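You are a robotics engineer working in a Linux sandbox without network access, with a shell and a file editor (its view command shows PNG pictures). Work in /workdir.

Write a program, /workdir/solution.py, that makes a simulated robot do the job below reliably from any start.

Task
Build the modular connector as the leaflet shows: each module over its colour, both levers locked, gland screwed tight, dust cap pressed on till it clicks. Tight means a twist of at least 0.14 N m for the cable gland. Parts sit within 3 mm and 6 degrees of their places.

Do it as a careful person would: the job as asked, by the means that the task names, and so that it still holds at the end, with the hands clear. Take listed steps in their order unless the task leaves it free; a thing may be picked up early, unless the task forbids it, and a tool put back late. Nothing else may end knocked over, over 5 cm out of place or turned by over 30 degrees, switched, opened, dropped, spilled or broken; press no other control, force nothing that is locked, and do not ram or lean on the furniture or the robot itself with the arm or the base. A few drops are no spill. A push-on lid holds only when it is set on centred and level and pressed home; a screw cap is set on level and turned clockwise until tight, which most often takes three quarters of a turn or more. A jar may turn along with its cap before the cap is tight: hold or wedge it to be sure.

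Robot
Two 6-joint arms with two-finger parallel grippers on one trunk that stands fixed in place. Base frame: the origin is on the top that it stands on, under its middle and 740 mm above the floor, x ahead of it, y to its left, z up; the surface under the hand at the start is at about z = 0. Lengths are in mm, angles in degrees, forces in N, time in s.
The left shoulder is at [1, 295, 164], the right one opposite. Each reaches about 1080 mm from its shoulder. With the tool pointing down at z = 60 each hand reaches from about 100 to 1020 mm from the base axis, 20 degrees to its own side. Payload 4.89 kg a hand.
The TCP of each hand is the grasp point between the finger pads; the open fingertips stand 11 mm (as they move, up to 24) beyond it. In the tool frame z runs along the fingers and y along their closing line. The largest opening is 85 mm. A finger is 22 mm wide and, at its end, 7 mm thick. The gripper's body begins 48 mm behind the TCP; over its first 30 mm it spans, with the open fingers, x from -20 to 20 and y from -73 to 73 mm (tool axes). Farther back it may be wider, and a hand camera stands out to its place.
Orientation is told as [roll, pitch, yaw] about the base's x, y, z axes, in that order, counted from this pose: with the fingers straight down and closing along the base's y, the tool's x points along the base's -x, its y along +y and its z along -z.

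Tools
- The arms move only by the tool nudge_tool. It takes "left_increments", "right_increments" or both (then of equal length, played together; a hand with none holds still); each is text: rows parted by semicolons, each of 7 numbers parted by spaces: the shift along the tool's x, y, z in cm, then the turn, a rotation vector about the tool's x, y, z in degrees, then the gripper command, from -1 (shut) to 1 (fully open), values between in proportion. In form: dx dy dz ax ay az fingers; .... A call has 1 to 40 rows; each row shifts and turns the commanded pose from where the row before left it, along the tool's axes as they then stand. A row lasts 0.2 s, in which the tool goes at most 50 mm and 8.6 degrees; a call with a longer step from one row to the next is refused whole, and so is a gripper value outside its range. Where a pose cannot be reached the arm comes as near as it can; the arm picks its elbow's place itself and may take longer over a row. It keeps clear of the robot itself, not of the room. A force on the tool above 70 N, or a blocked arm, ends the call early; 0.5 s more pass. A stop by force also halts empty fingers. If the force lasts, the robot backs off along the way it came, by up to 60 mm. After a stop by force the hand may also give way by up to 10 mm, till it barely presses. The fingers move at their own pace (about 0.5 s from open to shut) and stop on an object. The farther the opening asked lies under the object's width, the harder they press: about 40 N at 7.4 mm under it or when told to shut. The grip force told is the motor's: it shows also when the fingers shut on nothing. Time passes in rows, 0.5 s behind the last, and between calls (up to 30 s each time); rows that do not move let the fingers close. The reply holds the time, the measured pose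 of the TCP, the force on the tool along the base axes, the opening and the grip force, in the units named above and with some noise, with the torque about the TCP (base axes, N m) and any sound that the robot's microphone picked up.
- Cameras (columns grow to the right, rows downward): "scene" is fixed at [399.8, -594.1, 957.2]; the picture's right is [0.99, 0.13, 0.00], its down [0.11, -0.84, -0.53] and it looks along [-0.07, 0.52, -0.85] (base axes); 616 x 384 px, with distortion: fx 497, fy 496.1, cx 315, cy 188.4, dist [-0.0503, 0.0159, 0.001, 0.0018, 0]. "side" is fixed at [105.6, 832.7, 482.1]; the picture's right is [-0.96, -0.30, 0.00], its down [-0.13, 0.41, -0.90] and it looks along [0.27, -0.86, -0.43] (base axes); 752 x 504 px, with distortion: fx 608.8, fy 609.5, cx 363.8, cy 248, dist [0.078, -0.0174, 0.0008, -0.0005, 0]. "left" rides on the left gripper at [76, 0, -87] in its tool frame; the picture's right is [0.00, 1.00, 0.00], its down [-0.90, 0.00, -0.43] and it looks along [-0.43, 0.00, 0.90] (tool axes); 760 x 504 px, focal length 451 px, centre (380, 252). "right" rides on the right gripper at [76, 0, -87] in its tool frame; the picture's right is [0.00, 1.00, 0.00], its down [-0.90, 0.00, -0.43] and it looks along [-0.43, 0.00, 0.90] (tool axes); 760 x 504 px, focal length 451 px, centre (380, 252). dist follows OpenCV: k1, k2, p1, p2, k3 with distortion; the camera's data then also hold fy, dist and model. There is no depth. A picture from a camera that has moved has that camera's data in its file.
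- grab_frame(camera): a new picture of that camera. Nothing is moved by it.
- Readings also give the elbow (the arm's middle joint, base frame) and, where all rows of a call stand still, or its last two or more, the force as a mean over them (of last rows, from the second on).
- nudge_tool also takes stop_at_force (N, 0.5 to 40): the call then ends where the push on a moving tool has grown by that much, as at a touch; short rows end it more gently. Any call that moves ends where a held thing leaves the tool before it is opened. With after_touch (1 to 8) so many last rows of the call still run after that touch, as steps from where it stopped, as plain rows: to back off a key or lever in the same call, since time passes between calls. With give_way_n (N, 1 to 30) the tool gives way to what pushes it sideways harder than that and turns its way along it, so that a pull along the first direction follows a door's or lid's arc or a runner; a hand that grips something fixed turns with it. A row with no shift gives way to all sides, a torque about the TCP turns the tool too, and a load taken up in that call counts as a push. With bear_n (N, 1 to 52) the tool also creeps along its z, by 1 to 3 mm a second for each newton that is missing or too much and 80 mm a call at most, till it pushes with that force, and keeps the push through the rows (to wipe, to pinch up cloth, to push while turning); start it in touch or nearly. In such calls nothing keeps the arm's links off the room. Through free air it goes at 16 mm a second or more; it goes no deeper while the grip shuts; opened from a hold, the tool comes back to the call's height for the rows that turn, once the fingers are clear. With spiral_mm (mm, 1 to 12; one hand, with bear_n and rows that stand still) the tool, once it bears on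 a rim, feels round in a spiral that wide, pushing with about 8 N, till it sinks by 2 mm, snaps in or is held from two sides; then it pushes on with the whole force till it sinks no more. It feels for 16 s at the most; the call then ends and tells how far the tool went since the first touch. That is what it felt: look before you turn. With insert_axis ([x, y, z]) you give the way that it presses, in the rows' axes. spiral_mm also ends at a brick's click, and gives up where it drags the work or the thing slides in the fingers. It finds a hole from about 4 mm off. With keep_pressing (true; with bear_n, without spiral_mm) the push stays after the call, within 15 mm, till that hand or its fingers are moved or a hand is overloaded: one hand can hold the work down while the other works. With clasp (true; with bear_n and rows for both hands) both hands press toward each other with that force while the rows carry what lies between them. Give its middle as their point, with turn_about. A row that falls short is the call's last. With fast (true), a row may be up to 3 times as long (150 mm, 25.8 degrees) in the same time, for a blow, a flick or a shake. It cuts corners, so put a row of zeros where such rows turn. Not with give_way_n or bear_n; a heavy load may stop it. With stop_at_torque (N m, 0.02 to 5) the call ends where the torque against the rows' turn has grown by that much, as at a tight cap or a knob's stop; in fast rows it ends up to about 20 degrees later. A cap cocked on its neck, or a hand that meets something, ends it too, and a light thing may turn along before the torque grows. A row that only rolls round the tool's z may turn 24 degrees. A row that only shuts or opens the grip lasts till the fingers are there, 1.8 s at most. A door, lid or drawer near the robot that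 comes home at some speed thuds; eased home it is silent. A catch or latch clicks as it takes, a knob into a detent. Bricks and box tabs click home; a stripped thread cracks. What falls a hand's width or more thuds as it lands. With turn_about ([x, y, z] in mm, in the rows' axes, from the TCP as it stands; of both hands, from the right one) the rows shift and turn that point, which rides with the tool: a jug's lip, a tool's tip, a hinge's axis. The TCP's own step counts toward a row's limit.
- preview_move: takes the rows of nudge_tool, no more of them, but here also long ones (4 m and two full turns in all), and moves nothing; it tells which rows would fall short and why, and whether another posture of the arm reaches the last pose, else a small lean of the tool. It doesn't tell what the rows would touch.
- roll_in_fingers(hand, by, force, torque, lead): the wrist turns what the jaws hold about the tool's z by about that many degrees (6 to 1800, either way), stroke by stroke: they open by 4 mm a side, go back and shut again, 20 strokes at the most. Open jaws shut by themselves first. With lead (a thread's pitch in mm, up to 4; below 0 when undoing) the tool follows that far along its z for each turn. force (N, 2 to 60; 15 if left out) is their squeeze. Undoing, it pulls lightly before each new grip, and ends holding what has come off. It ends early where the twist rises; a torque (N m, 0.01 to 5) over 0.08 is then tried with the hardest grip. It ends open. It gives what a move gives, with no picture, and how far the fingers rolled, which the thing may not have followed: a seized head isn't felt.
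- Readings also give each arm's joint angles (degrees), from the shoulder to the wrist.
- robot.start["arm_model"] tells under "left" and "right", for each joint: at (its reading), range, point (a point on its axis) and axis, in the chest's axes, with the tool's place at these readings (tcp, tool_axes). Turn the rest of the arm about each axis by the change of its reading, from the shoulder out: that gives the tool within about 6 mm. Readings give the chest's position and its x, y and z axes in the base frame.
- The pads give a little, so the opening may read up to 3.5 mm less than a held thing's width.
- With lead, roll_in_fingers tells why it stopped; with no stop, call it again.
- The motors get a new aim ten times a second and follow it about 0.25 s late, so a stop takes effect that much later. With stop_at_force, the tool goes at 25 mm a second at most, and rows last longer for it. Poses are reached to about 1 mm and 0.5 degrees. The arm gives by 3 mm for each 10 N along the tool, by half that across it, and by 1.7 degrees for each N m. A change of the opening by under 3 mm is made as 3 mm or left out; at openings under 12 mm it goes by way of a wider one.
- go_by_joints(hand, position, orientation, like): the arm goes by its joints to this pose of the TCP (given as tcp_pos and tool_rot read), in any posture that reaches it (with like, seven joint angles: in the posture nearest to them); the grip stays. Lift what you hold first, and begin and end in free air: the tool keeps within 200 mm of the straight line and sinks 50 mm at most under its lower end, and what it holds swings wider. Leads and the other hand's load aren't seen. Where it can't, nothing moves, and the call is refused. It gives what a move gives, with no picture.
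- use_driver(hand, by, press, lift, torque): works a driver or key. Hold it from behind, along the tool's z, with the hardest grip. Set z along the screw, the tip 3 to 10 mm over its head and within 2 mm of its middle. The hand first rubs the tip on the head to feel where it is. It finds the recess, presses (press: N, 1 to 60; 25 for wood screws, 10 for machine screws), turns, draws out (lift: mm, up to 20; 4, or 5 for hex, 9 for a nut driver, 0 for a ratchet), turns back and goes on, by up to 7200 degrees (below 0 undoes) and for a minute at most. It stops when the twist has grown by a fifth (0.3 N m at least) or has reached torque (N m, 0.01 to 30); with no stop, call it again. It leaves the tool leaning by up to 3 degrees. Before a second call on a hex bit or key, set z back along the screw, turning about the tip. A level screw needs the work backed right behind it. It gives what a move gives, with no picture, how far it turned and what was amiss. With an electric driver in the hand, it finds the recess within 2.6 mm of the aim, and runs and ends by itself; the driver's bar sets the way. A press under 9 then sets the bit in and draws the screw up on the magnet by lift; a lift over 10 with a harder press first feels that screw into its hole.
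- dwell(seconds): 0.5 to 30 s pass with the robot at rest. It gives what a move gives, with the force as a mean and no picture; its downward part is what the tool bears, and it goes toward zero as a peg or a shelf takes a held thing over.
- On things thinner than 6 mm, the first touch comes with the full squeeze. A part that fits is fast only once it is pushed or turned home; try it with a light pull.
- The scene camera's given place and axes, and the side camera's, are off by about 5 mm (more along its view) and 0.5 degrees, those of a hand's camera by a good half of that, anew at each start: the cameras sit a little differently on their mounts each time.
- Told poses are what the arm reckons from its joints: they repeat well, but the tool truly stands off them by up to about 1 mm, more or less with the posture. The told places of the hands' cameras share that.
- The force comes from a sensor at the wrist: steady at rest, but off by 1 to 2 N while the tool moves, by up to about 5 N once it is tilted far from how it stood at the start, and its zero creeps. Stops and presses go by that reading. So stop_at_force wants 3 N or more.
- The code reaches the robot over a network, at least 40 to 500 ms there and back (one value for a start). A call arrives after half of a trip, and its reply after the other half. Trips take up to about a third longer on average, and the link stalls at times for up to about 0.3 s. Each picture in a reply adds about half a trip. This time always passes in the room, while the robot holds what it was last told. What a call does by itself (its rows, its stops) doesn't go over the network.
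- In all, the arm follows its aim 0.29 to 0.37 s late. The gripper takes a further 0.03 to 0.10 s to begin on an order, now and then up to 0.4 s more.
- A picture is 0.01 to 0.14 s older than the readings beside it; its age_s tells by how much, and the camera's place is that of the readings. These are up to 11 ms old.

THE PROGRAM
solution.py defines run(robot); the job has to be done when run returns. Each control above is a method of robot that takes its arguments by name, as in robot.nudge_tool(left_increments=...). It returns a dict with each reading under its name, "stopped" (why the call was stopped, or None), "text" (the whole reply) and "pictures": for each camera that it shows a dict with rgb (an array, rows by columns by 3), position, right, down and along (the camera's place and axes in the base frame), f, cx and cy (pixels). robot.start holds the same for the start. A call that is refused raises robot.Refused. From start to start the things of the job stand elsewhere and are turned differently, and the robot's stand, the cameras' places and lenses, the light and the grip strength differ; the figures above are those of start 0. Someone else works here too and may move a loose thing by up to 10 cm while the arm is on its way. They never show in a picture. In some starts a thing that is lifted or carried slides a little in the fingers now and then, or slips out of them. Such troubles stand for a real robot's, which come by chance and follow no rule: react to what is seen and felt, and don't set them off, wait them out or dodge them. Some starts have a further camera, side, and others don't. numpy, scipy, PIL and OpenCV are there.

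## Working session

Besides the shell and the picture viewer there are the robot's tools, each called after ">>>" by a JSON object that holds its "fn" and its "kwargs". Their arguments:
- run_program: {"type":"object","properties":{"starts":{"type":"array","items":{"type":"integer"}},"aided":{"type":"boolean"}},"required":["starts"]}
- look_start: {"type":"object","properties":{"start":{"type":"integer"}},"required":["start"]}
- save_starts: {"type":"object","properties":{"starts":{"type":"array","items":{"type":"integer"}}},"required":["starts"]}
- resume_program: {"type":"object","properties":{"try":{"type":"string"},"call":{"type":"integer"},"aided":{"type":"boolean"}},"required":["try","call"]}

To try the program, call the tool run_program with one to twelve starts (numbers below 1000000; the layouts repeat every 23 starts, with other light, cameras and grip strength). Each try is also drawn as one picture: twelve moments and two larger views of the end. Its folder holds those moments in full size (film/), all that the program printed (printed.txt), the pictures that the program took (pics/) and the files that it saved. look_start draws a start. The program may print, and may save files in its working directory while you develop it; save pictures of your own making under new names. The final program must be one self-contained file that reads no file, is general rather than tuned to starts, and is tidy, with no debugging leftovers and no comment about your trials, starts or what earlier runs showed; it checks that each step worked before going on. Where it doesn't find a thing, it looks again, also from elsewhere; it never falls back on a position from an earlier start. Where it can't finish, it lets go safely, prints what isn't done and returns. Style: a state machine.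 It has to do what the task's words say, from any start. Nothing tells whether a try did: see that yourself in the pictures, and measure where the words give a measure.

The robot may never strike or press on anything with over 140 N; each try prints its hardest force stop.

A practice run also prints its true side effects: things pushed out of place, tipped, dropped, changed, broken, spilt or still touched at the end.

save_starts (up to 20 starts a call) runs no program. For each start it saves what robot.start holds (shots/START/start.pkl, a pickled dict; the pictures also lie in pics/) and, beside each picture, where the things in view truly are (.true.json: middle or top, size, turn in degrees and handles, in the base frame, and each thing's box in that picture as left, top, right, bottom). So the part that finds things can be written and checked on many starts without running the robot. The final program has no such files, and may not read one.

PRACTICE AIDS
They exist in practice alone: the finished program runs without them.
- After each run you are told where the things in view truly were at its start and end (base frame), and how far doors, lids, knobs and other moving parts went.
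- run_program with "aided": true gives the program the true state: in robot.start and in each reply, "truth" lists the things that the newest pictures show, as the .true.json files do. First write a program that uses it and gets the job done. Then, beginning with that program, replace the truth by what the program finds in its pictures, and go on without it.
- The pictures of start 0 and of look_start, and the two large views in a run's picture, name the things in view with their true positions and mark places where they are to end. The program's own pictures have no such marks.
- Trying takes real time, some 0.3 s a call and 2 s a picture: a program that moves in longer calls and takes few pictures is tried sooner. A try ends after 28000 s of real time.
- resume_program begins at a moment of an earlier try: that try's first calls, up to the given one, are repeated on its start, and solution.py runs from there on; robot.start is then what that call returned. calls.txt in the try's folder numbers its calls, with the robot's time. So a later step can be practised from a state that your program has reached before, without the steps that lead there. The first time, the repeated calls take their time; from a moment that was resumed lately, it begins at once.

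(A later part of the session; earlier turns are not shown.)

```bash
cd /workdir && ls -la . src dev tmp && cat mk.sh && cat src/a_geometry.py src/b_vision.py
```

```text
.:
total 92
drwxr-xr-x  9 agent agent  4096 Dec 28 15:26 .
drwxr-xr-x 22 root  root   4096 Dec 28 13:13 ..
drwxr-xr-x  2 agent agent  4096 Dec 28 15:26 dev
-rw-r--r--  1 agent agent   181 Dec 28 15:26 mk.sh
drwxr-xr-x  2 agent agent  4096 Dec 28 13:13 pics
drwxr-xr-x 38 agent agent  4096 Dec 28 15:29 runs
drwxr-xr-x 25 agent agent  4096 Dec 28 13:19 shots
-rw-r--r--  1 agent agent 53159 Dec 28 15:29 solution.py
drwxr-xr-x  2 agent agent  4096 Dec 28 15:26 src
drwxr-xr-x  3 agent agent  4096 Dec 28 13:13 start0
drwxr-xr-x  2 agent agent  4096 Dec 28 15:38 tmp

dev:
total 104
drwxr-xr-x 2 agent agent 4096 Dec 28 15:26 .
drwxr-xr-x 9 agent agent 4096 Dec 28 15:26 ..
-rw-r--r-- 1 agent agent 1367 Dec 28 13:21 e1.py
-rw-r--r-- 1 agent agent 1020 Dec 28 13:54 e10.py
-rw-r--r-- 1 agent agent 1169 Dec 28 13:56 e11.py
-rw-r--r-- 1 agent agent 1419 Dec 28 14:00 e12.py
-rw-r--r-- 1 agent agent 1217 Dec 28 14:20 e13.py
-rw-r--r-- 1 agent agent 1801 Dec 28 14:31 e14.py
-rw-r--r-- 1 agent agent  493 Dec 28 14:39 e15.py
-rw-r--r-- 1 agent agent 1470 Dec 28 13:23 e2.py
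-rw-r--r-- 1 agent agent 2175 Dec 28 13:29 e3.py
-rw-r--r-- 1 agent agent 2081 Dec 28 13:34 e4.py
-rw-r--r-- 1 agent agent  960 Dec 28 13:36 e5.py
-rw-r--r-- 1 agent agent 1126 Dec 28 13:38 e6.py
-rw-r--r-- 1 agent agent 2788 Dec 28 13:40 e7.py
-rw-r--r-- 1 agent agent  598 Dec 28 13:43 e8.py
-rw-r--r-- 1 agent agent 1352 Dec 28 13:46 e9.py
-rw-r--r-- 1 agent agent 2265 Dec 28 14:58 gather1.py
-rw-r--r-- 1 agent agent 3454 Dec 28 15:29 hook.py
-rw-r--r-- 1 agent agent 2370 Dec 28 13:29 lib0.py
-rw-r--r-- 1 agent agent 4614 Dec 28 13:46 lib1.py
-rw-r--r-- 1 agent agent 3299 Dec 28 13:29 vis0.py
-rw-r--r-- 1 agent agent 4756 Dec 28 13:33 vis1.py
-rw-r--r-- 1 agent agent 3618 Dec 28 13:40 vis2.py

src:
total 68
drwxr-xr-x 2 agent agent  4096 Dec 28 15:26 .
drwxr-xr-x 9 agent agent  4096 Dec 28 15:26 ..
-rw-r--r-- 1 agent agent  1941 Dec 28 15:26 a_geometry.py
-rw-r--r-- 1 agent agent 14548 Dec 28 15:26 b_vision.py
-rw-r--r-- 1 agent agent  5593 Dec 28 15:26 c_parts.py
-rw-r--r-- 1 agent agent  6231 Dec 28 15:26 d_hand.py
-rw-r--r-- 1 agent agent 21392 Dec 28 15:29 e_job.py

tmp:
total 12256
drwxr-xr-x 2 agent agent    4096 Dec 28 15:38 .
drwxr-xr-x 9 agent agent    4096 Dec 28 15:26 ..
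-rw-r--r-- 1 agent agent 1289120 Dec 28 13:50 a.png
-rw-r--r-- 1 agent agent 3865538 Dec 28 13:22 b.png
-rw-r--r-- 1 agent agent    2335 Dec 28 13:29 ba1.py
-rw-r--r-- 1 agent agent     737 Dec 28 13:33 ba2.py
-rw-r--r-- 1 agent agent    1594 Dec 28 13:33 ba3.py
-rw-r--r-- 1 agent agent     913 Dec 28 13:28 c1.py
-rw-r--r-- 1 agent agent     788 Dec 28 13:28 crop.py
-rw-r--r-- 1 agent agent    2900 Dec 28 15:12 gba.py
-rw-r--r-- 1 agent agent    1397 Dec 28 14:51 lay.py
-rw-r--r-- 1 agent agent    1038 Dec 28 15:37 lg.py
-rw-r--r-- 1 agent agent 3678111 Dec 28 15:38 m.png
-rw-r--r-- 1 agent agent 3255073 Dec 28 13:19 m1.png
-rw-r--r-- 1 agent agent  356977 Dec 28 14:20 m2.png
-rw-r--r-- 1 agent agent     576 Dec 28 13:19 mont.py
-rw-r--r-- 1 agent agent    2198 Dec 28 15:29 off.py
-rw-r--r-- 1 agent agent     339 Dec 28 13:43 rec.py
-rw-r--r-- 1 agent agent     910 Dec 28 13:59 side.py
-rw-r--r-- 1 agent agent     493 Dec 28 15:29 sv.py
-rw-r--r-- 1 agent agent     876 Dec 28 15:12 t1.py
-rw-r--r-- 1 agent agent     494 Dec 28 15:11 t2.py
-rw-r--r-- 1 agent agent    1078 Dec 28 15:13 t3.py
-rw-r--r-- 1 agent agent     859 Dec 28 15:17 t4.py
-rw-r--r-- 1 agent agent     478 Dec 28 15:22 t5.py
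-rw-r--r-- 1 agent agent     753 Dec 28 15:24 t6.py
-rw-r--r-- 1 agent agent    1263 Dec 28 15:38 t7.py
-rw-r--r-- 1 agent agent     593 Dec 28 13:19 tab.py
-rw-r--r-- 1 agent agent     869 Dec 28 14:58 views.py
cat src/[a-e]_*.py > solution.py; [ "$1" = final ] || cat dev/hook.py >> solution.py; python3 -m pyflakes solution.py 2>/dev/null; python3 -c "import solution" && wc -l solution.py
"""Builds the modular connector with two arms, guided by the hand cameras.

Lengths are in mm, angles in degrees, forces in N. A pose is a 4 x 4 matrix in the base frame.
A part's own frame lies in the middle of its foot, with z up.
"""
from copy import copy
from dataclasses import dataclass
from enum import Enum, auto
from itertools import product

import cv2
import numpy as np
from scipy.ndimage import gaussian_filter1d
from scipy.optimize import linear_sum_assignment
from scipy.spatial.transform import Rotation

# ---------------------------------------------------------------- geometry

inv = np.linalg.inv
norm = np.linalg.norm
DOWN = np.diag([-1.0, 1.0, -1.0, 1.0])


def pose(x=0.0, y=0.0, z=0.0, rx=0.0, ry=0.0, rz=0.0):
    """A shift, and turns about the fixed x, y and z axes in that order."""
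    matrix = np.eye(4)
    matrix[:3, :3] = Rotation.from_euler("xyz", [rx, ry, rz], degrees=True).as_matrix()
    matrix[:3, 3] = x, y, z
    return matrix


def carry(matrix, points):
    return np.asarray(points) @ matrix[:3, :3].T + matrix[:3, 3]


def wrap(angle, period=360.0):
    return (angle + period / 2) % period - period / 2


def yaw_of(matrix):
    return np.degrees(np.arctan2(-matrix[0, 1], matrix[1, 1]))


def rotvec(matrix):
    return Rotation.from_matrix(matrix[:3, :3]).as_rotvec(degrees=True)


def at_height(matrix, z):
    return pose(z=z - matrix[2, 3]) @ matrix


def tool(x, y, z, yaw=0.0, lean=0.0):
    """Fingers down; a positive lean takes the wrist to the camera's side."""
    return pose(x, y, z, rz=yaw) @ DOWN @ pose(ry=-lean)


def fingertip(opening):
    """How far the fingertips stand beyond the TCP."""
    return float(np.interp(opening, [11, 17, 30, 43, 64, 85], [23.8, 24, 23.2, 21.7, 17.6, 10.4]))




def with_yaw(matrix, yaw):
    return pose(*matrix[:3, 3], rz=yaw)


def around(matrix, radius):
    x, y = matrix[:2, 3]
    return x - radius, x + radius, y - radius, y + radius


def box(length, width, bottom, top, x=0.0, y=0.0):
    """A box, as the matrix that maps the cube from -1 to 1 onto it."""
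    return pose(x, y, (bottom + top) / 2) @ np.diag([length / 2, width / 2, (top - bottom) / 2, 1])


def gripper_boxes(opening):
    """Pads, links and body in the tool's frame."""
    tip, pad = fingertip(opening), opening / 2
    boxes = [box(44, 150, -90, -46)]
    for side in (-1, 1):
        boxes += [box(23, 8, tip - 39, tip + 0.5, y=side * (pad + 4)),
                  box(23, 15, tip - 39, tip - 19, y=side * (pad + 7.5)),
                  box(39, 32, -50, tip - 35, y=side * (pad + 18))]
    return np.array(boxes)


def hidden(points, boxes):
    """Which points lie behind one of the boxes, as seen from the origin."""
    into = inv(boxes)
    eye = into[:, None, :3, 3]
    ray = points @ into[:, :3, :3].transpose(0, 2, 1) + 1e-9
    near, far = (-1 - eye) / ray, (1 - eye) / ray
    enter, leave = np.minimum(near, far).max(2), np.maximum(near, far).min(2)
    return ((enter < leave) & (leave > 0) & (enter < 1 - 2 / norm(points, axis=1))).any(0)


# ---------------------------------------------------------------- seeing

CAMERA = pose(76, 0, -87, -25.52, 0, 90)
CUBE = np.array(list(product((-1, 1), repeat=3)), float)
NOTHING = np.zeros((0, 4, 4))
LEVEL = (10, 10, 0, 0, 0, 10)
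GRID = 1.5

# How the colour changes outward across an edge.
ANY = np.zeros(3)
REDDER = np.array([1.0, 0, 0])
GREENER = np.array([0, 1.0, 0])
BRIGHTER = np.ones(3) / 3 ** 0.5

# An edge is a row: point, outward direction, colour change, the side it is seen from (0: any) and its group.
POINT, OUTWARD, CHANGE, SIDE, GROUP = slice(0, 3), slice(3, 6), slice(6, 9), 9, 10


def outline(length, width, z, change, x=0.0, corner=3.0, spacing=4.0, side=0):
    rows = []
    for sign in (-1, 1):
        for along in np.linspace(corner - length / 2, length / 2 - corner, round(length / spacing)):
            rows.append([x + along, sign * width / 2, z, 0, sign, 0, *change, side, 0])
        for across in np.linspace(corner - width / 2, width / 2 - corner, round(width / spacing)):
            rows.append([x + sign * length / 2, across, z, sign, 0, 0, *change, side, 0])
    return np.array(rows)


def circle(diameter, z, change, x=0.0, y=0.0, count=16, side=0):
    angles = np.arange(count) * 2 * np.pi / count
    return np.array([[x + diameter / 2 * c, y + diameter / 2 * s, z, c, s, 0, *change, side, 0]
                     for c, s in zip(np.cos(angles), np.sin(angles))])


def moved(edges, matrix):
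    edges = edges.copy()
    edges[:, POINT], edges[:, OUTWARD] = carry(matrix, edges[:, POINT]), edges[:, OUTWARD] @ matrix[:3, :3].T
    return edges


def grouped(*groups):
    """The edges of one group may all lie a little farther in or out, as blur and glare make them."""
    return np.vstack([np.c_[np.vstack(group)[:, :GROUP], np.full(len(np.vstack(group)), number)]
                      for number, group in enumerate(groups)])


@dataclass(eq=False)
class Shape:
    """What a thing looks like from above."""
    edges: np.ndarray
    solids: np.ndarray
    face: np.ndarray = None
    colour: tuple = None
    period: float = 180


@dataclass
class Sighting:
    """A fitted pose, the share of edges in view, the share of those that were found, and the doubt in mm."""
    pose: np.ndarray
    seen: float
    found: float
    doubt: float


class View:
    """A picture from a hand's camera."""

    def __init__(self, picture, hand):
        image = picture["rgb"].astype(np.float32)
        red, green, blue = image[::4, ::4].reshape(-1, 3).T
        mat = green[(green > red + 20) & (green > blue)]
        self.image = image * np.float32(110 / np.median(mat) if len(mat) > 1000 else 1)
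        self.focal, self.centre = picture["f"], np.array([picture["cx"], picture["cy"]]) - 0.5
        self.hand, self.tool = hand, hand.pose
        self.blockers = inv(hand.mount) @ gripper_boxes(hand.width)[1:]

    @property
    def camera(self):
        return self.tool @ self.hand.mount

    def without(self, boxes):
        """The same view, in which these boxes (base frame) hide what lies behind them."""
        view = copy(self)
        view.blockers = np.concatenate([self.blockers, inv(self.camera) @ boxes])
        return view

    def pixels(self, points):
        return points[..., :2] / np.maximum(points[..., 2:], 1) * self.focal + self.centre

    def within(self, pixels, margin=3):
        return ((pixels > margin) & (pixels < np.array(self.image.shape[1::-1]) - 1 - margin)).all(-1)

    def sample(self, pixels, image=None):
        return cv2.remap(self.image if image is None else image, pixels.astype(np.float32), None,
                         cv2.INTER_CUBIC, borderMode=cv2.BORDER_REPLICATE)

    def shows(self, points, solids=NOTHING):
        return self.within(self.pixels(points)) & ~hidden(points, np.concatenate([self.blockers, solids]))

    def colours(self, points):
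        """The colours at those of the points that are in view."""
        points = carry(inv(self.camera), points)
        return self.sample(self.pixels(points)[None])[0][self.shows(points)]

    def top_view(self, grid):
        """The picture as it falls on a grid of points, and where the fingers leave it clear."""
        clear = np.ones(self.image.shape[:2], np.float32)
        for blocker in self.blockers:
            cv2.fillConvexPoly(clear, cv2.convexHull(self.pixels(carry(blocker, CUBE)).astype(np.int32)), 0)
        pixels = self.pixels(carry(inv(self.camera), grid))
        clear = self.within(pixels) & (self.sample(pixels, cv2.erode(clear, np.ones((7, 7)))) > 0.5)
        return self.sample(pixels, cv2.GaussianBlur(self.image, None, 0.8)).clip(0), clear

    def match(self, shape, placing, reach):
        """Looks across each edge in view for the nearest clear change of colour."""
        edges = moved(shape.edges, placing)
        facing = -(edges[:, POINT] * edges[:, OUTWARD]).sum(1)
        expected = facing * edges[:, SIDE] >= 0
        shown = expected & self.shows(edges[:, POINT], placing @ shape.solids)
        if not shown.any():
            return None
        points, outward, change = (edges[shown][:, columns] for columns in (POINT, OUTWARD, CHANGE))
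        pixels = self.pixels(points)
        along = self.pixels(points + np.cross(outward, placing[:3, 2])) - pixels
        along /= norm(along, axis=1)[:, None]
        across = along[:, ::-1] * [1, -1]
        scale = ((self.pixels(points + outward) - pixels) * across).sum(1)
        across *= np.sign(scale)[:, None]

        steps = np.arange(-reach - 2, reach + 2.1, 0.5)
        lines = pixels[:, None] + steps[:, None] * across[:, None]
        profile = np.mean([self.sample(lines + aside * along[:, None]) for aside in (-1, 0, 1)], axis=0)
        slope = 2 * gaussian_filter1d(profile, 1.2, axis=1, order=1)
        slope = np.where(change.any(1)[:, None], (slope * change[:, None]).sum(2), norm(slope, axis=2))
        before, middle, after = slope[:, :-2], slope[:, 1:-1], slope[:, 2:]
        peaks = (middle >= before) & (middle > after) & (middle > 2.5) & (abs(steps[1:-1]) <= reach)
        merit = np.sqrt(middle * peaks + 0.0) * np.exp(-0.8 * (steps[1:-1] / reach) ** 2)
        best = np.arange(len(merit)), merit.argmax(1)
        bend = np.minimum(before[best] - 2 * middle[best] + after[best], -1e-6)
        offset = steps[1:-1][best[1]] + 0.25 * (before[best] - after[best]) / bend
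        found = peaks[best]
        return dict(edges=shape.edges[shown][found], pixels=(pixels + offset[:, None] * across)[found],
                    across=across[found], scale=abs(scale)[found], shown=shape.edges[shown], expected=expected.sum())


def by_direction(edges):
    """How many edges face each of the four sides."""
    return np.bincount(np.round(np.arctan2(edges[:, 4], edges[:, 3]) / (np.pi / 2)).astype(int) % 4, minlength=4)


def fit(views, shape, placing, slack, reaches=(6, 4, 2.5, 2)):
    """The numbers for which the shape, put before each camera by placing(numbers, view), meets the edges seen.

    Slack is how far each number may plausibly lie from zero. Also returns how good the fit is.
    """
    count, groups = len(slack), int(shape.edges[:, GROUP].max()) + 1
    prior = np.diag((np.r_[slack, np.full(groups, 0.3)] + 1e-4) ** -2)
    numbers = np.zeros(count)
    for reach in reaches:
        matches = [(view, view.match(shape, placing(numbers, view), reach)) for view in views]
        matches = [(view, match) for view, match in matches if match and len(match["edges"])]
        if not matches:
            return numbers, 0.0, 0.0, np.inf

        def misses(trial):
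            return np.concatenate([((view.pixels(carry(placing(trial, view), match["edges"][:, POINT]))
                                     - match["pixels"]) * match["across"]).sum(1) for view, match in matches])

        miss = misses(numbers)
        swell = np.vstack([np.eye(groups)[match["edges"][:, GROUP].astype(int)] * match["scale"][:, None]
                           for _, match in matches])
        slopes = np.c_[np.transpose([misses(numbers + 0.01 * unit) - miss for unit in np.eye(count)]) * 100, swell]
        step, start = np.zeros(count + groups), np.r_[numbers, np.zeros(groups)]
        for tolerance in np.linspace(reach, reach / 4, 8):
            weights = 1 / (1 + ((miss + slopes @ step) / tolerance) ** 2)
            normal = slopes.T * weights @ slopes + prior
            step = -np.linalg.solve(normal, slopes.T * weights @ miss + prior @ start)
        numbers = numbers + step[:count]
    shown, edges = (np.vstack([match[key] for _, match in matches]) for key in ("shown", "edges"))
    found, looked_for = by_direction(edges[abs(miss + slopes @ step) < 1]), by_direction(shown)
    share = (found.sum() / len(shown) + ((found + 0.5) / (looked_for + 0.5)).min()) / 2
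    seen = len(shown) / sum(match["expected"] for _, match in matches)
    return numbers, seen, share, float(np.sqrt(np.diag(inv(normal))[:2].max()))


def sight(views, shape, guess, slack=LEVEL, reaches=(6, 4, 2.5, 2)):
    """Fits a thing near the guess; slack is its freedom along and about its own axes."""
    numbers, *quality = fit(views, shape, lambda numbers, view: inv(view.camera) @ guess @ pose(*numbers), slack, reaches)
    return Sighting(guess @ pose(*numbers), *quality)


def calibrate(hand, views, shape, guess):
    """Corrects the camera's place on the hand from several views of one thing."""
    mount = hand.mount

    def placing(numbers, view):
        return inv(view.tool @ mount @ pose(*numbers[3:])) @ guess @ pose(*numbers[:2], rz=numbers[2])

    numbers, *quality = fit(views, shape, placing, [10, 10, 10, 3, 3, 5, 0.3, 0.3, 0.3], (14, 10, 6, 4, 2.5, 2))
    hand.mount, hand.calibrated = mount @ pose(*numbers[3:]), True
    return Sighting(guess @ pose(*numbers[:2], rz=numbers[2]), *quality)


def likeness(colours, colour):
    """From 0 to 1; glare may wash a colour out and shade may darken it."""
    colours, colour = np.asarray(colours) + 20.0, np.asarray(colour) + 20.0
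    tint, own = colours / colours.sum(-1, keepdims=True) - 1 / 3, colour / colour.sum() - 1 / 3
    strength = np.clip(tint @ own / (own @ own + 1e-6), 0.55, 1.35)
    off_tint = norm(tint - strength[..., None] * own, axis=-1) / 0.055
    off_light = np.log(colours.sum(-1) / colour.sum()) / 0.5
    return np.exp(-(off_tint ** 2 + off_light ** 2) / 2)


def candidates(views, shape, area, foot):
    """Poses in the area (x from, x to, y from, y to) where edge directions and colour are most like the shape's."""
    height = shape.face[0, 2]
    xs, ys = np.arange(*area[:2], GRID), np.arange(*area[2:], GRID)
    grid = np.stack(np.meshgrid(xs, ys, [foot + height], indexing="ij"), -1)[:, :, 0]
    maps, cover = 0, 0
    for view in views:
        image, clear = view.top_view(grid)
        by_x, by_y = np.gradient(np.log(image + 20), axis=(0, 1))
        energy = (by_x ** 2 + by_y ** 2).sum(2) + 0.01
        layers = (by_x ** 2 - by_y ** 2).sum(2) / energy, 2 * (by_x * by_y).sum(2) / energy, likeness(image, shape.colour)
        maps, cover = maps + np.array(layers) * clear, cover + clear
    maps = [cv2.GaussianBlur(layer, None, 0.7) for layer in np.float32(maps / np.maximum(cover, 1))]

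    edges = shape.edges[abs(shape.edges[:, 2] - height) < 5]
    radius = int(norm(edges[:, :2], axis=1).max() / GRID) + 2

    def correlate(layer, points, weights):
        kernel = np.zeros((2 * radius + 1,) * 2, np.float32)
        np.add.at(kernel, tuple(np.round(points[:, :2] / GRID).astype(int).T + radius), weights / len(points))
        return cv2.filter2D(layer, -1, kernel, borderType=cv2.BORDER_CONSTANT)

    best, best_yaw = np.zeros(grid.shape[:2]), np.zeros(grid.shape[:2])
    for yaw in np.arange(0, max(shape.period, 1), 150 / radius):
        turned = moved(edges, pose(rz=yaw))
        nx, ny = turned[:, OUTWARD][:, :2].T
        lines = correlate(maps[0], turned, nx ** 2 - ny ** 2) + correlate(maps[1], turned, 2 * nx * ny)
        score = lines * (correlate(maps[2], carry(pose(rz=yaw), shape.face), 1) + 0.05)
        best_yaw[score > best] = yaw
        best = np.maximum(best, score)
    poses = []
    for _ in range(5):
        row, column = np.unravel_index(best.argmax(), best.shape)
        poses.append(pose(xs[row], ys[column], foot, rz=best_yaw[row, column]))
        best[max(row - 4, 0):row + 5, max(column - 4, 0):column + 5] = -1
    return poses


def recognise(views, shape, guess):
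    """Fits the shape near the guess; the merit, from 0 to 1, is how well edges and colour agree."""
    merits, poses = [], []
    for view in views:
        if view.shows(carry(inv(view.camera) @ guess, shape.face)).mean() > 0.5:
            sighting = sight([view], shape, guess, LEVEL if view.hand.calibrated else (10, 10, 5, 0, 0, 10))
            colours = view.colours(carry(sighting.pose, shape.face))
            if len(colours) and sighting.seen > 0.6:
                merits.append(sighting.found * np.median(likeness(colours, shape.colour)) ** 0.5 * min(1, sighting.seen + 0.2))
                poses.append(at_height(sighting.pose, guess[2, 3]))
    return ((max(merits) + np.mean(merits)) / 2, poses[np.argmax(merits)]) if merits else (0.0, guess)


def find(views, shape, area, foot=0.0):
    """The places in the area that may show the shape, best first, each with its merit."""
    finds = [recognise(views, shape, guess) for guess in candidates(views, shape, area, foot)]
    return sorted(finds, key=lambda item: -item[0])
```

```bash
cd /workdir && cat src/c_parts.py src/d_hand.py
```

```text
# ---------------------------------------------------------------- the parts

PITCH = 17.4
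SLOTS = [(number - 2.5) * PITCH for number in range(6)]
GUIDE = 59.3


def spots(xs, ys, z):
    return np.array(list(product(xs, ys, [z])), float)


def module_shape(columns, rows, bore, colour):
    """A module with its grid of contacts."""
    xs = (np.arange(columns) - (columns - 1) / 2) * 14.4 / columns
    ys = (np.arange(rows) - (rows - 1) / 2) * 35.2 / rows
    contacts = [circle(bore, 35.3, BRIGHTER, x, y, max(4, 24 // (columns * rows) // 2 * 2)) for x, y in product(xs, ys)]
    face = [spot for spot in spots(np.linspace(-6.5, 6.5, 5), np.linspace(-17, 17, 13), 35)
            if min(np.hypot(spot[0] - x, spot[1] - y) for x, y in product(xs, ys)) > bore * 0.8 + 1]
    return Shape(grouped([outline(16.3, 38.1, 34.7, ANY, corner=2, spacing=2.5)], contacts),
                 np.array([box(16, 38, 0, 34.5)]), np.array(face), colour)


MODULES = {
    "black": module_shape(1, 2, 5.9, (35, 35, 33)),
    "orange": module_shape(1, 3, 4.5, (220, 116, 24)),
    "blue": module_shape(1, 2, 4.7, (27, 97, 179)),
    "white": module_shape(3, 6, 2.0, (205, 205, 197)),
    "yellow": module_shape(2, 4, 3.3, (219, 177, 19)),
    "green": module_shape(1, 1, 7.1, (32, 158, 60)),
}

RIM = Shape(outline(141, 50, 33.85, -REDDER, corner=6, spacing=3), np.array([box(140, 49, 0, 33.5)]))
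BASE = Shape(grouped([RIM.edges], [outline(133, 42, 33, REDDER, corner=4)]),
             RIM.solids, spots(np.linspace(-60, 60, 13), (-23, 23), 34), (137, 140, 140))

FRAME = Shape(grouped([outline(130, 38.95, 26, -REDDER)],
                      [outline(15.9, 35.45, 26, REDDER, x, corner=2.5, spacing=5) for x in SLOTS],
                      [circle(8.05, 26, REDDER, x) for x in (-GUIDE, GUIDE)]),
              np.array([box(129, 38, 0, 25.5)]), spots((-62, -56, 56, 62), (-15, -9, 9, 15), 26), (135, 136, 138))

HOLDER = Shape(grouped([outline(70.1, 26.1, 22.6, ANY, corner=4)], [outline(103.9, 31.8, 4.7, -REDDER, corner=4)]),
               np.array([box(69, 25, 0, 22)]), spots((-31, -8, 0, 8, 31), (-9, 0, 9), 22.3), (219, 211, 191))

BUSH = Shape(grouped([circle(5.4, 37.25, REDDER, count=20)], [circle(10.1, 37.25, ANY, count=20)]),
             np.array([box(10, 10, 0, 36.5)]), circle(8, 37, ANY)[:, POINT], (183, 145, 58), period=0)

GASKET = Shape(grouped([outline(140.9, 49.9, 5.6, GREENER, corner=5, side=-1), outline(140.9, 49.9, 0.9, GREENER, corner=5, side=1)],
                       [outline(133.5, 42.4, 5.6, -GREENER, side=1), outline(133.5, 42.4, 0.9, -GREENER, side=-1)]),
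               NOTHING, spots(np.linspace(-60, 60, 13), (-23, 23), 4), (19, 18, 18))

HOOD = Shape(grouped([outline(141.3, 50.2, 54, -REDDER, corner=6)], [outline(132.3, 41.1, 58, ANY, corner=4, spacing=8)],
                     [circle(25.55, 57.6, REDDER, count=24)]),
             np.array([box(140, 49, 0, 53)]), spots((-60, -45, -30, 30, 45, 60), (-14, 0, 14), 57.7), (111, 114, 113))

GLAND = Shape(circle(12.8, 47, BRIGHTER, count=32),
              np.array([box(24, 24, 0, 34.5), box(15, 15, 34, 46)]), spots((-3, 0, 3), (-3, 0, 3), 47), (16, 15, 14), period=0)

CAP = Shape(grouped([circle(24.4, 13.6, -REDDER, count=40, side=-1), circle(24.4, 0.3, -REDDER, count=40, side=1)]),
            np.array([box(16, 16, 0, 14)]), spots((-6, 0, 6), (-6, 0, 6), 14.5), (208, 32, 38), period=0)

PIN = Shape(circle(10.9, 26, ANY, count=24), np.array([box(10, 10, 0, 25.5), box(5, 5, 25, 45)]),
            circle(8.5, 26, ANY)[:, POINT], (190, 190, 190), period=0)

ROLLER = 57.0
LEVER_OPEN, LEVER_LOCKED = -6.0, 46.0


def roller(end, angle):
    """The middle of a lever's roller on the base."""
    return end * (45 + 50 * np.cos(np.radians(angle))), 0, 18 + 50 * np.sin(np.radians(angle))


@dataclass(eq=False)
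class Part:
    """A thing to be fitted: where it goes on the base, and how it is gripped."""
    name: str
    shape: Shape
    seat: np.ndarray
    width: float             # between the jaws
    opening: float           # of the jaws as they come down
    tips: float              # height of the fingertips over its foot
    hover: float             # height over its seat from which it goes straight down
    arm: str = "right"
    turns: tuple = (180, 0)  # of the tool against the part
    aside: float = 0.0       # of the grip along the part
    squeeze: float = 0.0     # the opening asked to hold it
    foot: float = 0.0        # height of what it waits on
    pose: np.ndarray = None  # where it was last seen

    def grasp(self, turn, lean=0.0, width=None):
        tips = self.tips + 11 * abs(np.sin(np.radians(lean)))
        return tool(self.aside, 0, tips, turn, lean) @ pose(z=-fingertip(width or self.width))


def parts_in_order(colours):
    """The leaflet's parts, with the modules in the order of the colours on the base."""
    any_turn = (90, 135, 45, 180, 0)
    return [
        Part("module frame", FRAME, pose(z=24), 40.6, 56, 16, 20),
        Part("guide pin", PIN, pose(-GUIDE, 0, 33), 10.9, 28, 17.5, 27, foot=6),
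        Part("guide bush", BUSH, pose(GUIDE, 0, 33), 10.9, 28, 17.5, 27, foot=6),
        *(Part(f"{colour} module", MODULES[colour], pose(x, 0, 30), 38.1, 52, 24, 48, "left", (0, 180), aside=4)
          for colour, x in zip(colours, SLOTS)),
        Part("gasket", GASKET, pose(z=34), 50, 62, -2, 52, squeeze=35, foot=8),
        Part("hood", HOOD, pose(z=40), 50, 68, 36, 46),
        Part("cable gland", GLAND, pose(z=94), 28.2, 50, 22, 12, turns=any_turn),
        Part("dust cap", CAP, pose(z=128), 24, 45, 5, 16, turns=any_turn),
    ]
# ---------------------------------------------------------------- the arms

class Setback(Exception):
    """A step did not work out and has to be taken up anew."""


class Hand:
    """One arm with its gripper and camera. Moves are planned from the measured pose."""

    def __init__(self, robot, readings, name):
        self.robot, self.readings, self.name = robot, readings, name
        self.side = 1 if name == "left" else -1
        self.opening = 85.0
        self.mount = CAMERA
        self.calibrated = self.parked = False
        self.random = np.random.default_rng(0)

    def read(self, key):
        return np.array(self.readings[f"{self.name}_{key}"], float)

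    @property
    def pose(self):
        return pose(*self.read("tcp_pos"), *self.read("tool_rot")) @ DOWN

    @property
    def width(self):
        return float(self.read("gripper_width"))

    def look(self):
        return View(self.robot.grab_frame(camera=self.name)["pictures"][self.name], self)

    def wrist_yaw(self, target):
        """The tool's yaw, unwrapped to the turn that the last joint allows there, and that joint's angle."""
        x, y, _ = carry(target, [0, 0, -242])
        ahead, across = x - 60, 420 - self.side * y
        swing = np.degrees(np.arctan2(across, ahead) - np.arcsin(min(1, 133 / np.hypot(ahead, across))))
        joint = wrap(yaw_of(target) + self.side * swing)
        return joint - self.side * swing, joint

    def rows(self, way, step, turn, start=None):
        here = self.pose if start is None else start
        fingers = np.clip((self.opening - 42.7) / 42.5, -1, 1)
        rows = []
        for goal in way:
            spin = self.wrist_yaw(goal)[0] - self.wrist_yaw(here)[0]
            rest = rotvec(inv(pose(rz=spin) @ here) @ goal)
            shift = goal[:3, 3] - here[:3, 3]
            count = int(np.ceil(max(norm(shift) / step, (abs(spin) + norm(rest)) / turn, 1)))
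            first = here
            for share in np.arange(1, count + 1) / count:
                there = pose(rz=share * spin) @ first
                there[:3, :3] = there[:3, :3] @ Rotation.from_rotvec(share * rest, degrees=True).as_matrix()
                there[:3, 3] = first[:3, 3] + share * shift
                change = inv(here) @ there
                rows.append([*change[:3, 3] / 10, *rotvec(change), fingers])
                here = there
        return rows

    def as_text(self, rows):
        return {f"{self.name}_increments": ";".join(" ".join(f"{v:.4f}" for v in row) for row in rows)}

    def send(self, rows, **options):
        """Plays rows and returns the last reply; 'short' in it says that the arm could not follow."""
        for first in range(0, len(rows), 40):
            reply = self.robot.nudge_tool(**self.as_text(rows[first:first + 40]), **options)
            self.readings.update(reply)
            reply["short"] = any("out of reach" in key for key in reply)
            if reply["stopped"] or reply["short"]:
                break
        return reply

    def go(self, *way, step=45, turn=8.4, start=None, **options):
        return self.send(self.rows(way, step, turn, start), **options)

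    def reaches(self, *way):
        rows = self.rows(way, 120, 40)
        return len(rows) <= 40 and "every row is in reach" in self.robot.preview_move(**self.as_text(rows))["text"]

    def grip(self, opening):
        self.opening = opening
        return self.go(self.pose, self.pose)

    def route(self, goal, height, *then):
        """A way up, across at that height and down to the goal, from which the arm also reaches the further poses."""
        here = self.pose
        up, over = (at_height(end, max(height, end[2, 3])) for end in (here, goal))
        halfway = (self.wrist_yaw(here)[0] + self.wrist_yaw(goal)[0]) / 2
        hub = tool(350, (here[1, 3] + goal[1, 3]) / 3, height + 30, halfway)
        for way in ([up, over, goal], [up, hub, over, goal]):
            if self.reaches(*way, *then):
                return way
        return None

    def travel(self, goal, height):
        way = self.route(goal, height)
        if way is None:
            raise Setback(f"the {self.name} arm finds no way")
        reply = self.go(*way)
        if reply["stopped"] or norm(self.pose[:3, 3] - goal[:3, 3]) > 15:
            raise Setback(f"the {self.name} arm was stopped on its way")

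    def settle(self, goal, points, within=0.25):
        """Comes at the goal from changing sides till the given points of the tool stand right over their places."""
        command, misses = self.pose, []
        aim = goal
        for attempt in range(12):
            x, y = self.random.uniform(2, 3.5, 2) * self.random.choice([-1, 1], 2)
            rx, ry = self.random.normal(0, 0.5, 2)
            rz = self.random.uniform(1, 2) * self.random.choice([-1, 1])
            reply = self.go(aim @ pose(x, y, -3, rx, ry, rz), aim, start=command)
            if reply["stopped"] or reply["short"]:
                raise Setback(f"the {self.name} arm cannot settle")
            if norm((carry(self.pose, points) - carry(goal, points))[:, :2], axis=1).max() < within + 0.025 * attempt:
                break
            command = aim
            miss = inv(aim) @ self.pose
            misses.append([*miss[:3, 3], *rotvec(miss)])
            aim = goal @ inv(pose(*np.sum(misses, axis=0) / (len(misses) + 0.5)))

    def lower(self, depth, force=5, step=3):
        """Straight down till that depth or a touch."""
        return self.go(pose(z=-depth) @ self.pose, step=step, stop_at_force=force)

    def lift(self, height, step=25):
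        return self.go(pose(z=height) @ self.pose, step=step)

    def stand_by(self, height):
        """To the arm's own side of the bench."""
        waiting = tool(350, self.side * 230, 260, -self.side * 20)
        if self.parked:
            self.go(tool(400, self.side * 200, 520, -self.side * 10), waiting)
        else:
            self.travel(waiting, height)
        self.parked = False

    def park(self):
        """High and drawn in, which frees the whole bench for the other arm."""
        self.go(tool(400, self.side * 200, 520, -self.side * 10), tool(227, self.side * 106, 620, -self.side * 40))


        self.parked = True
```

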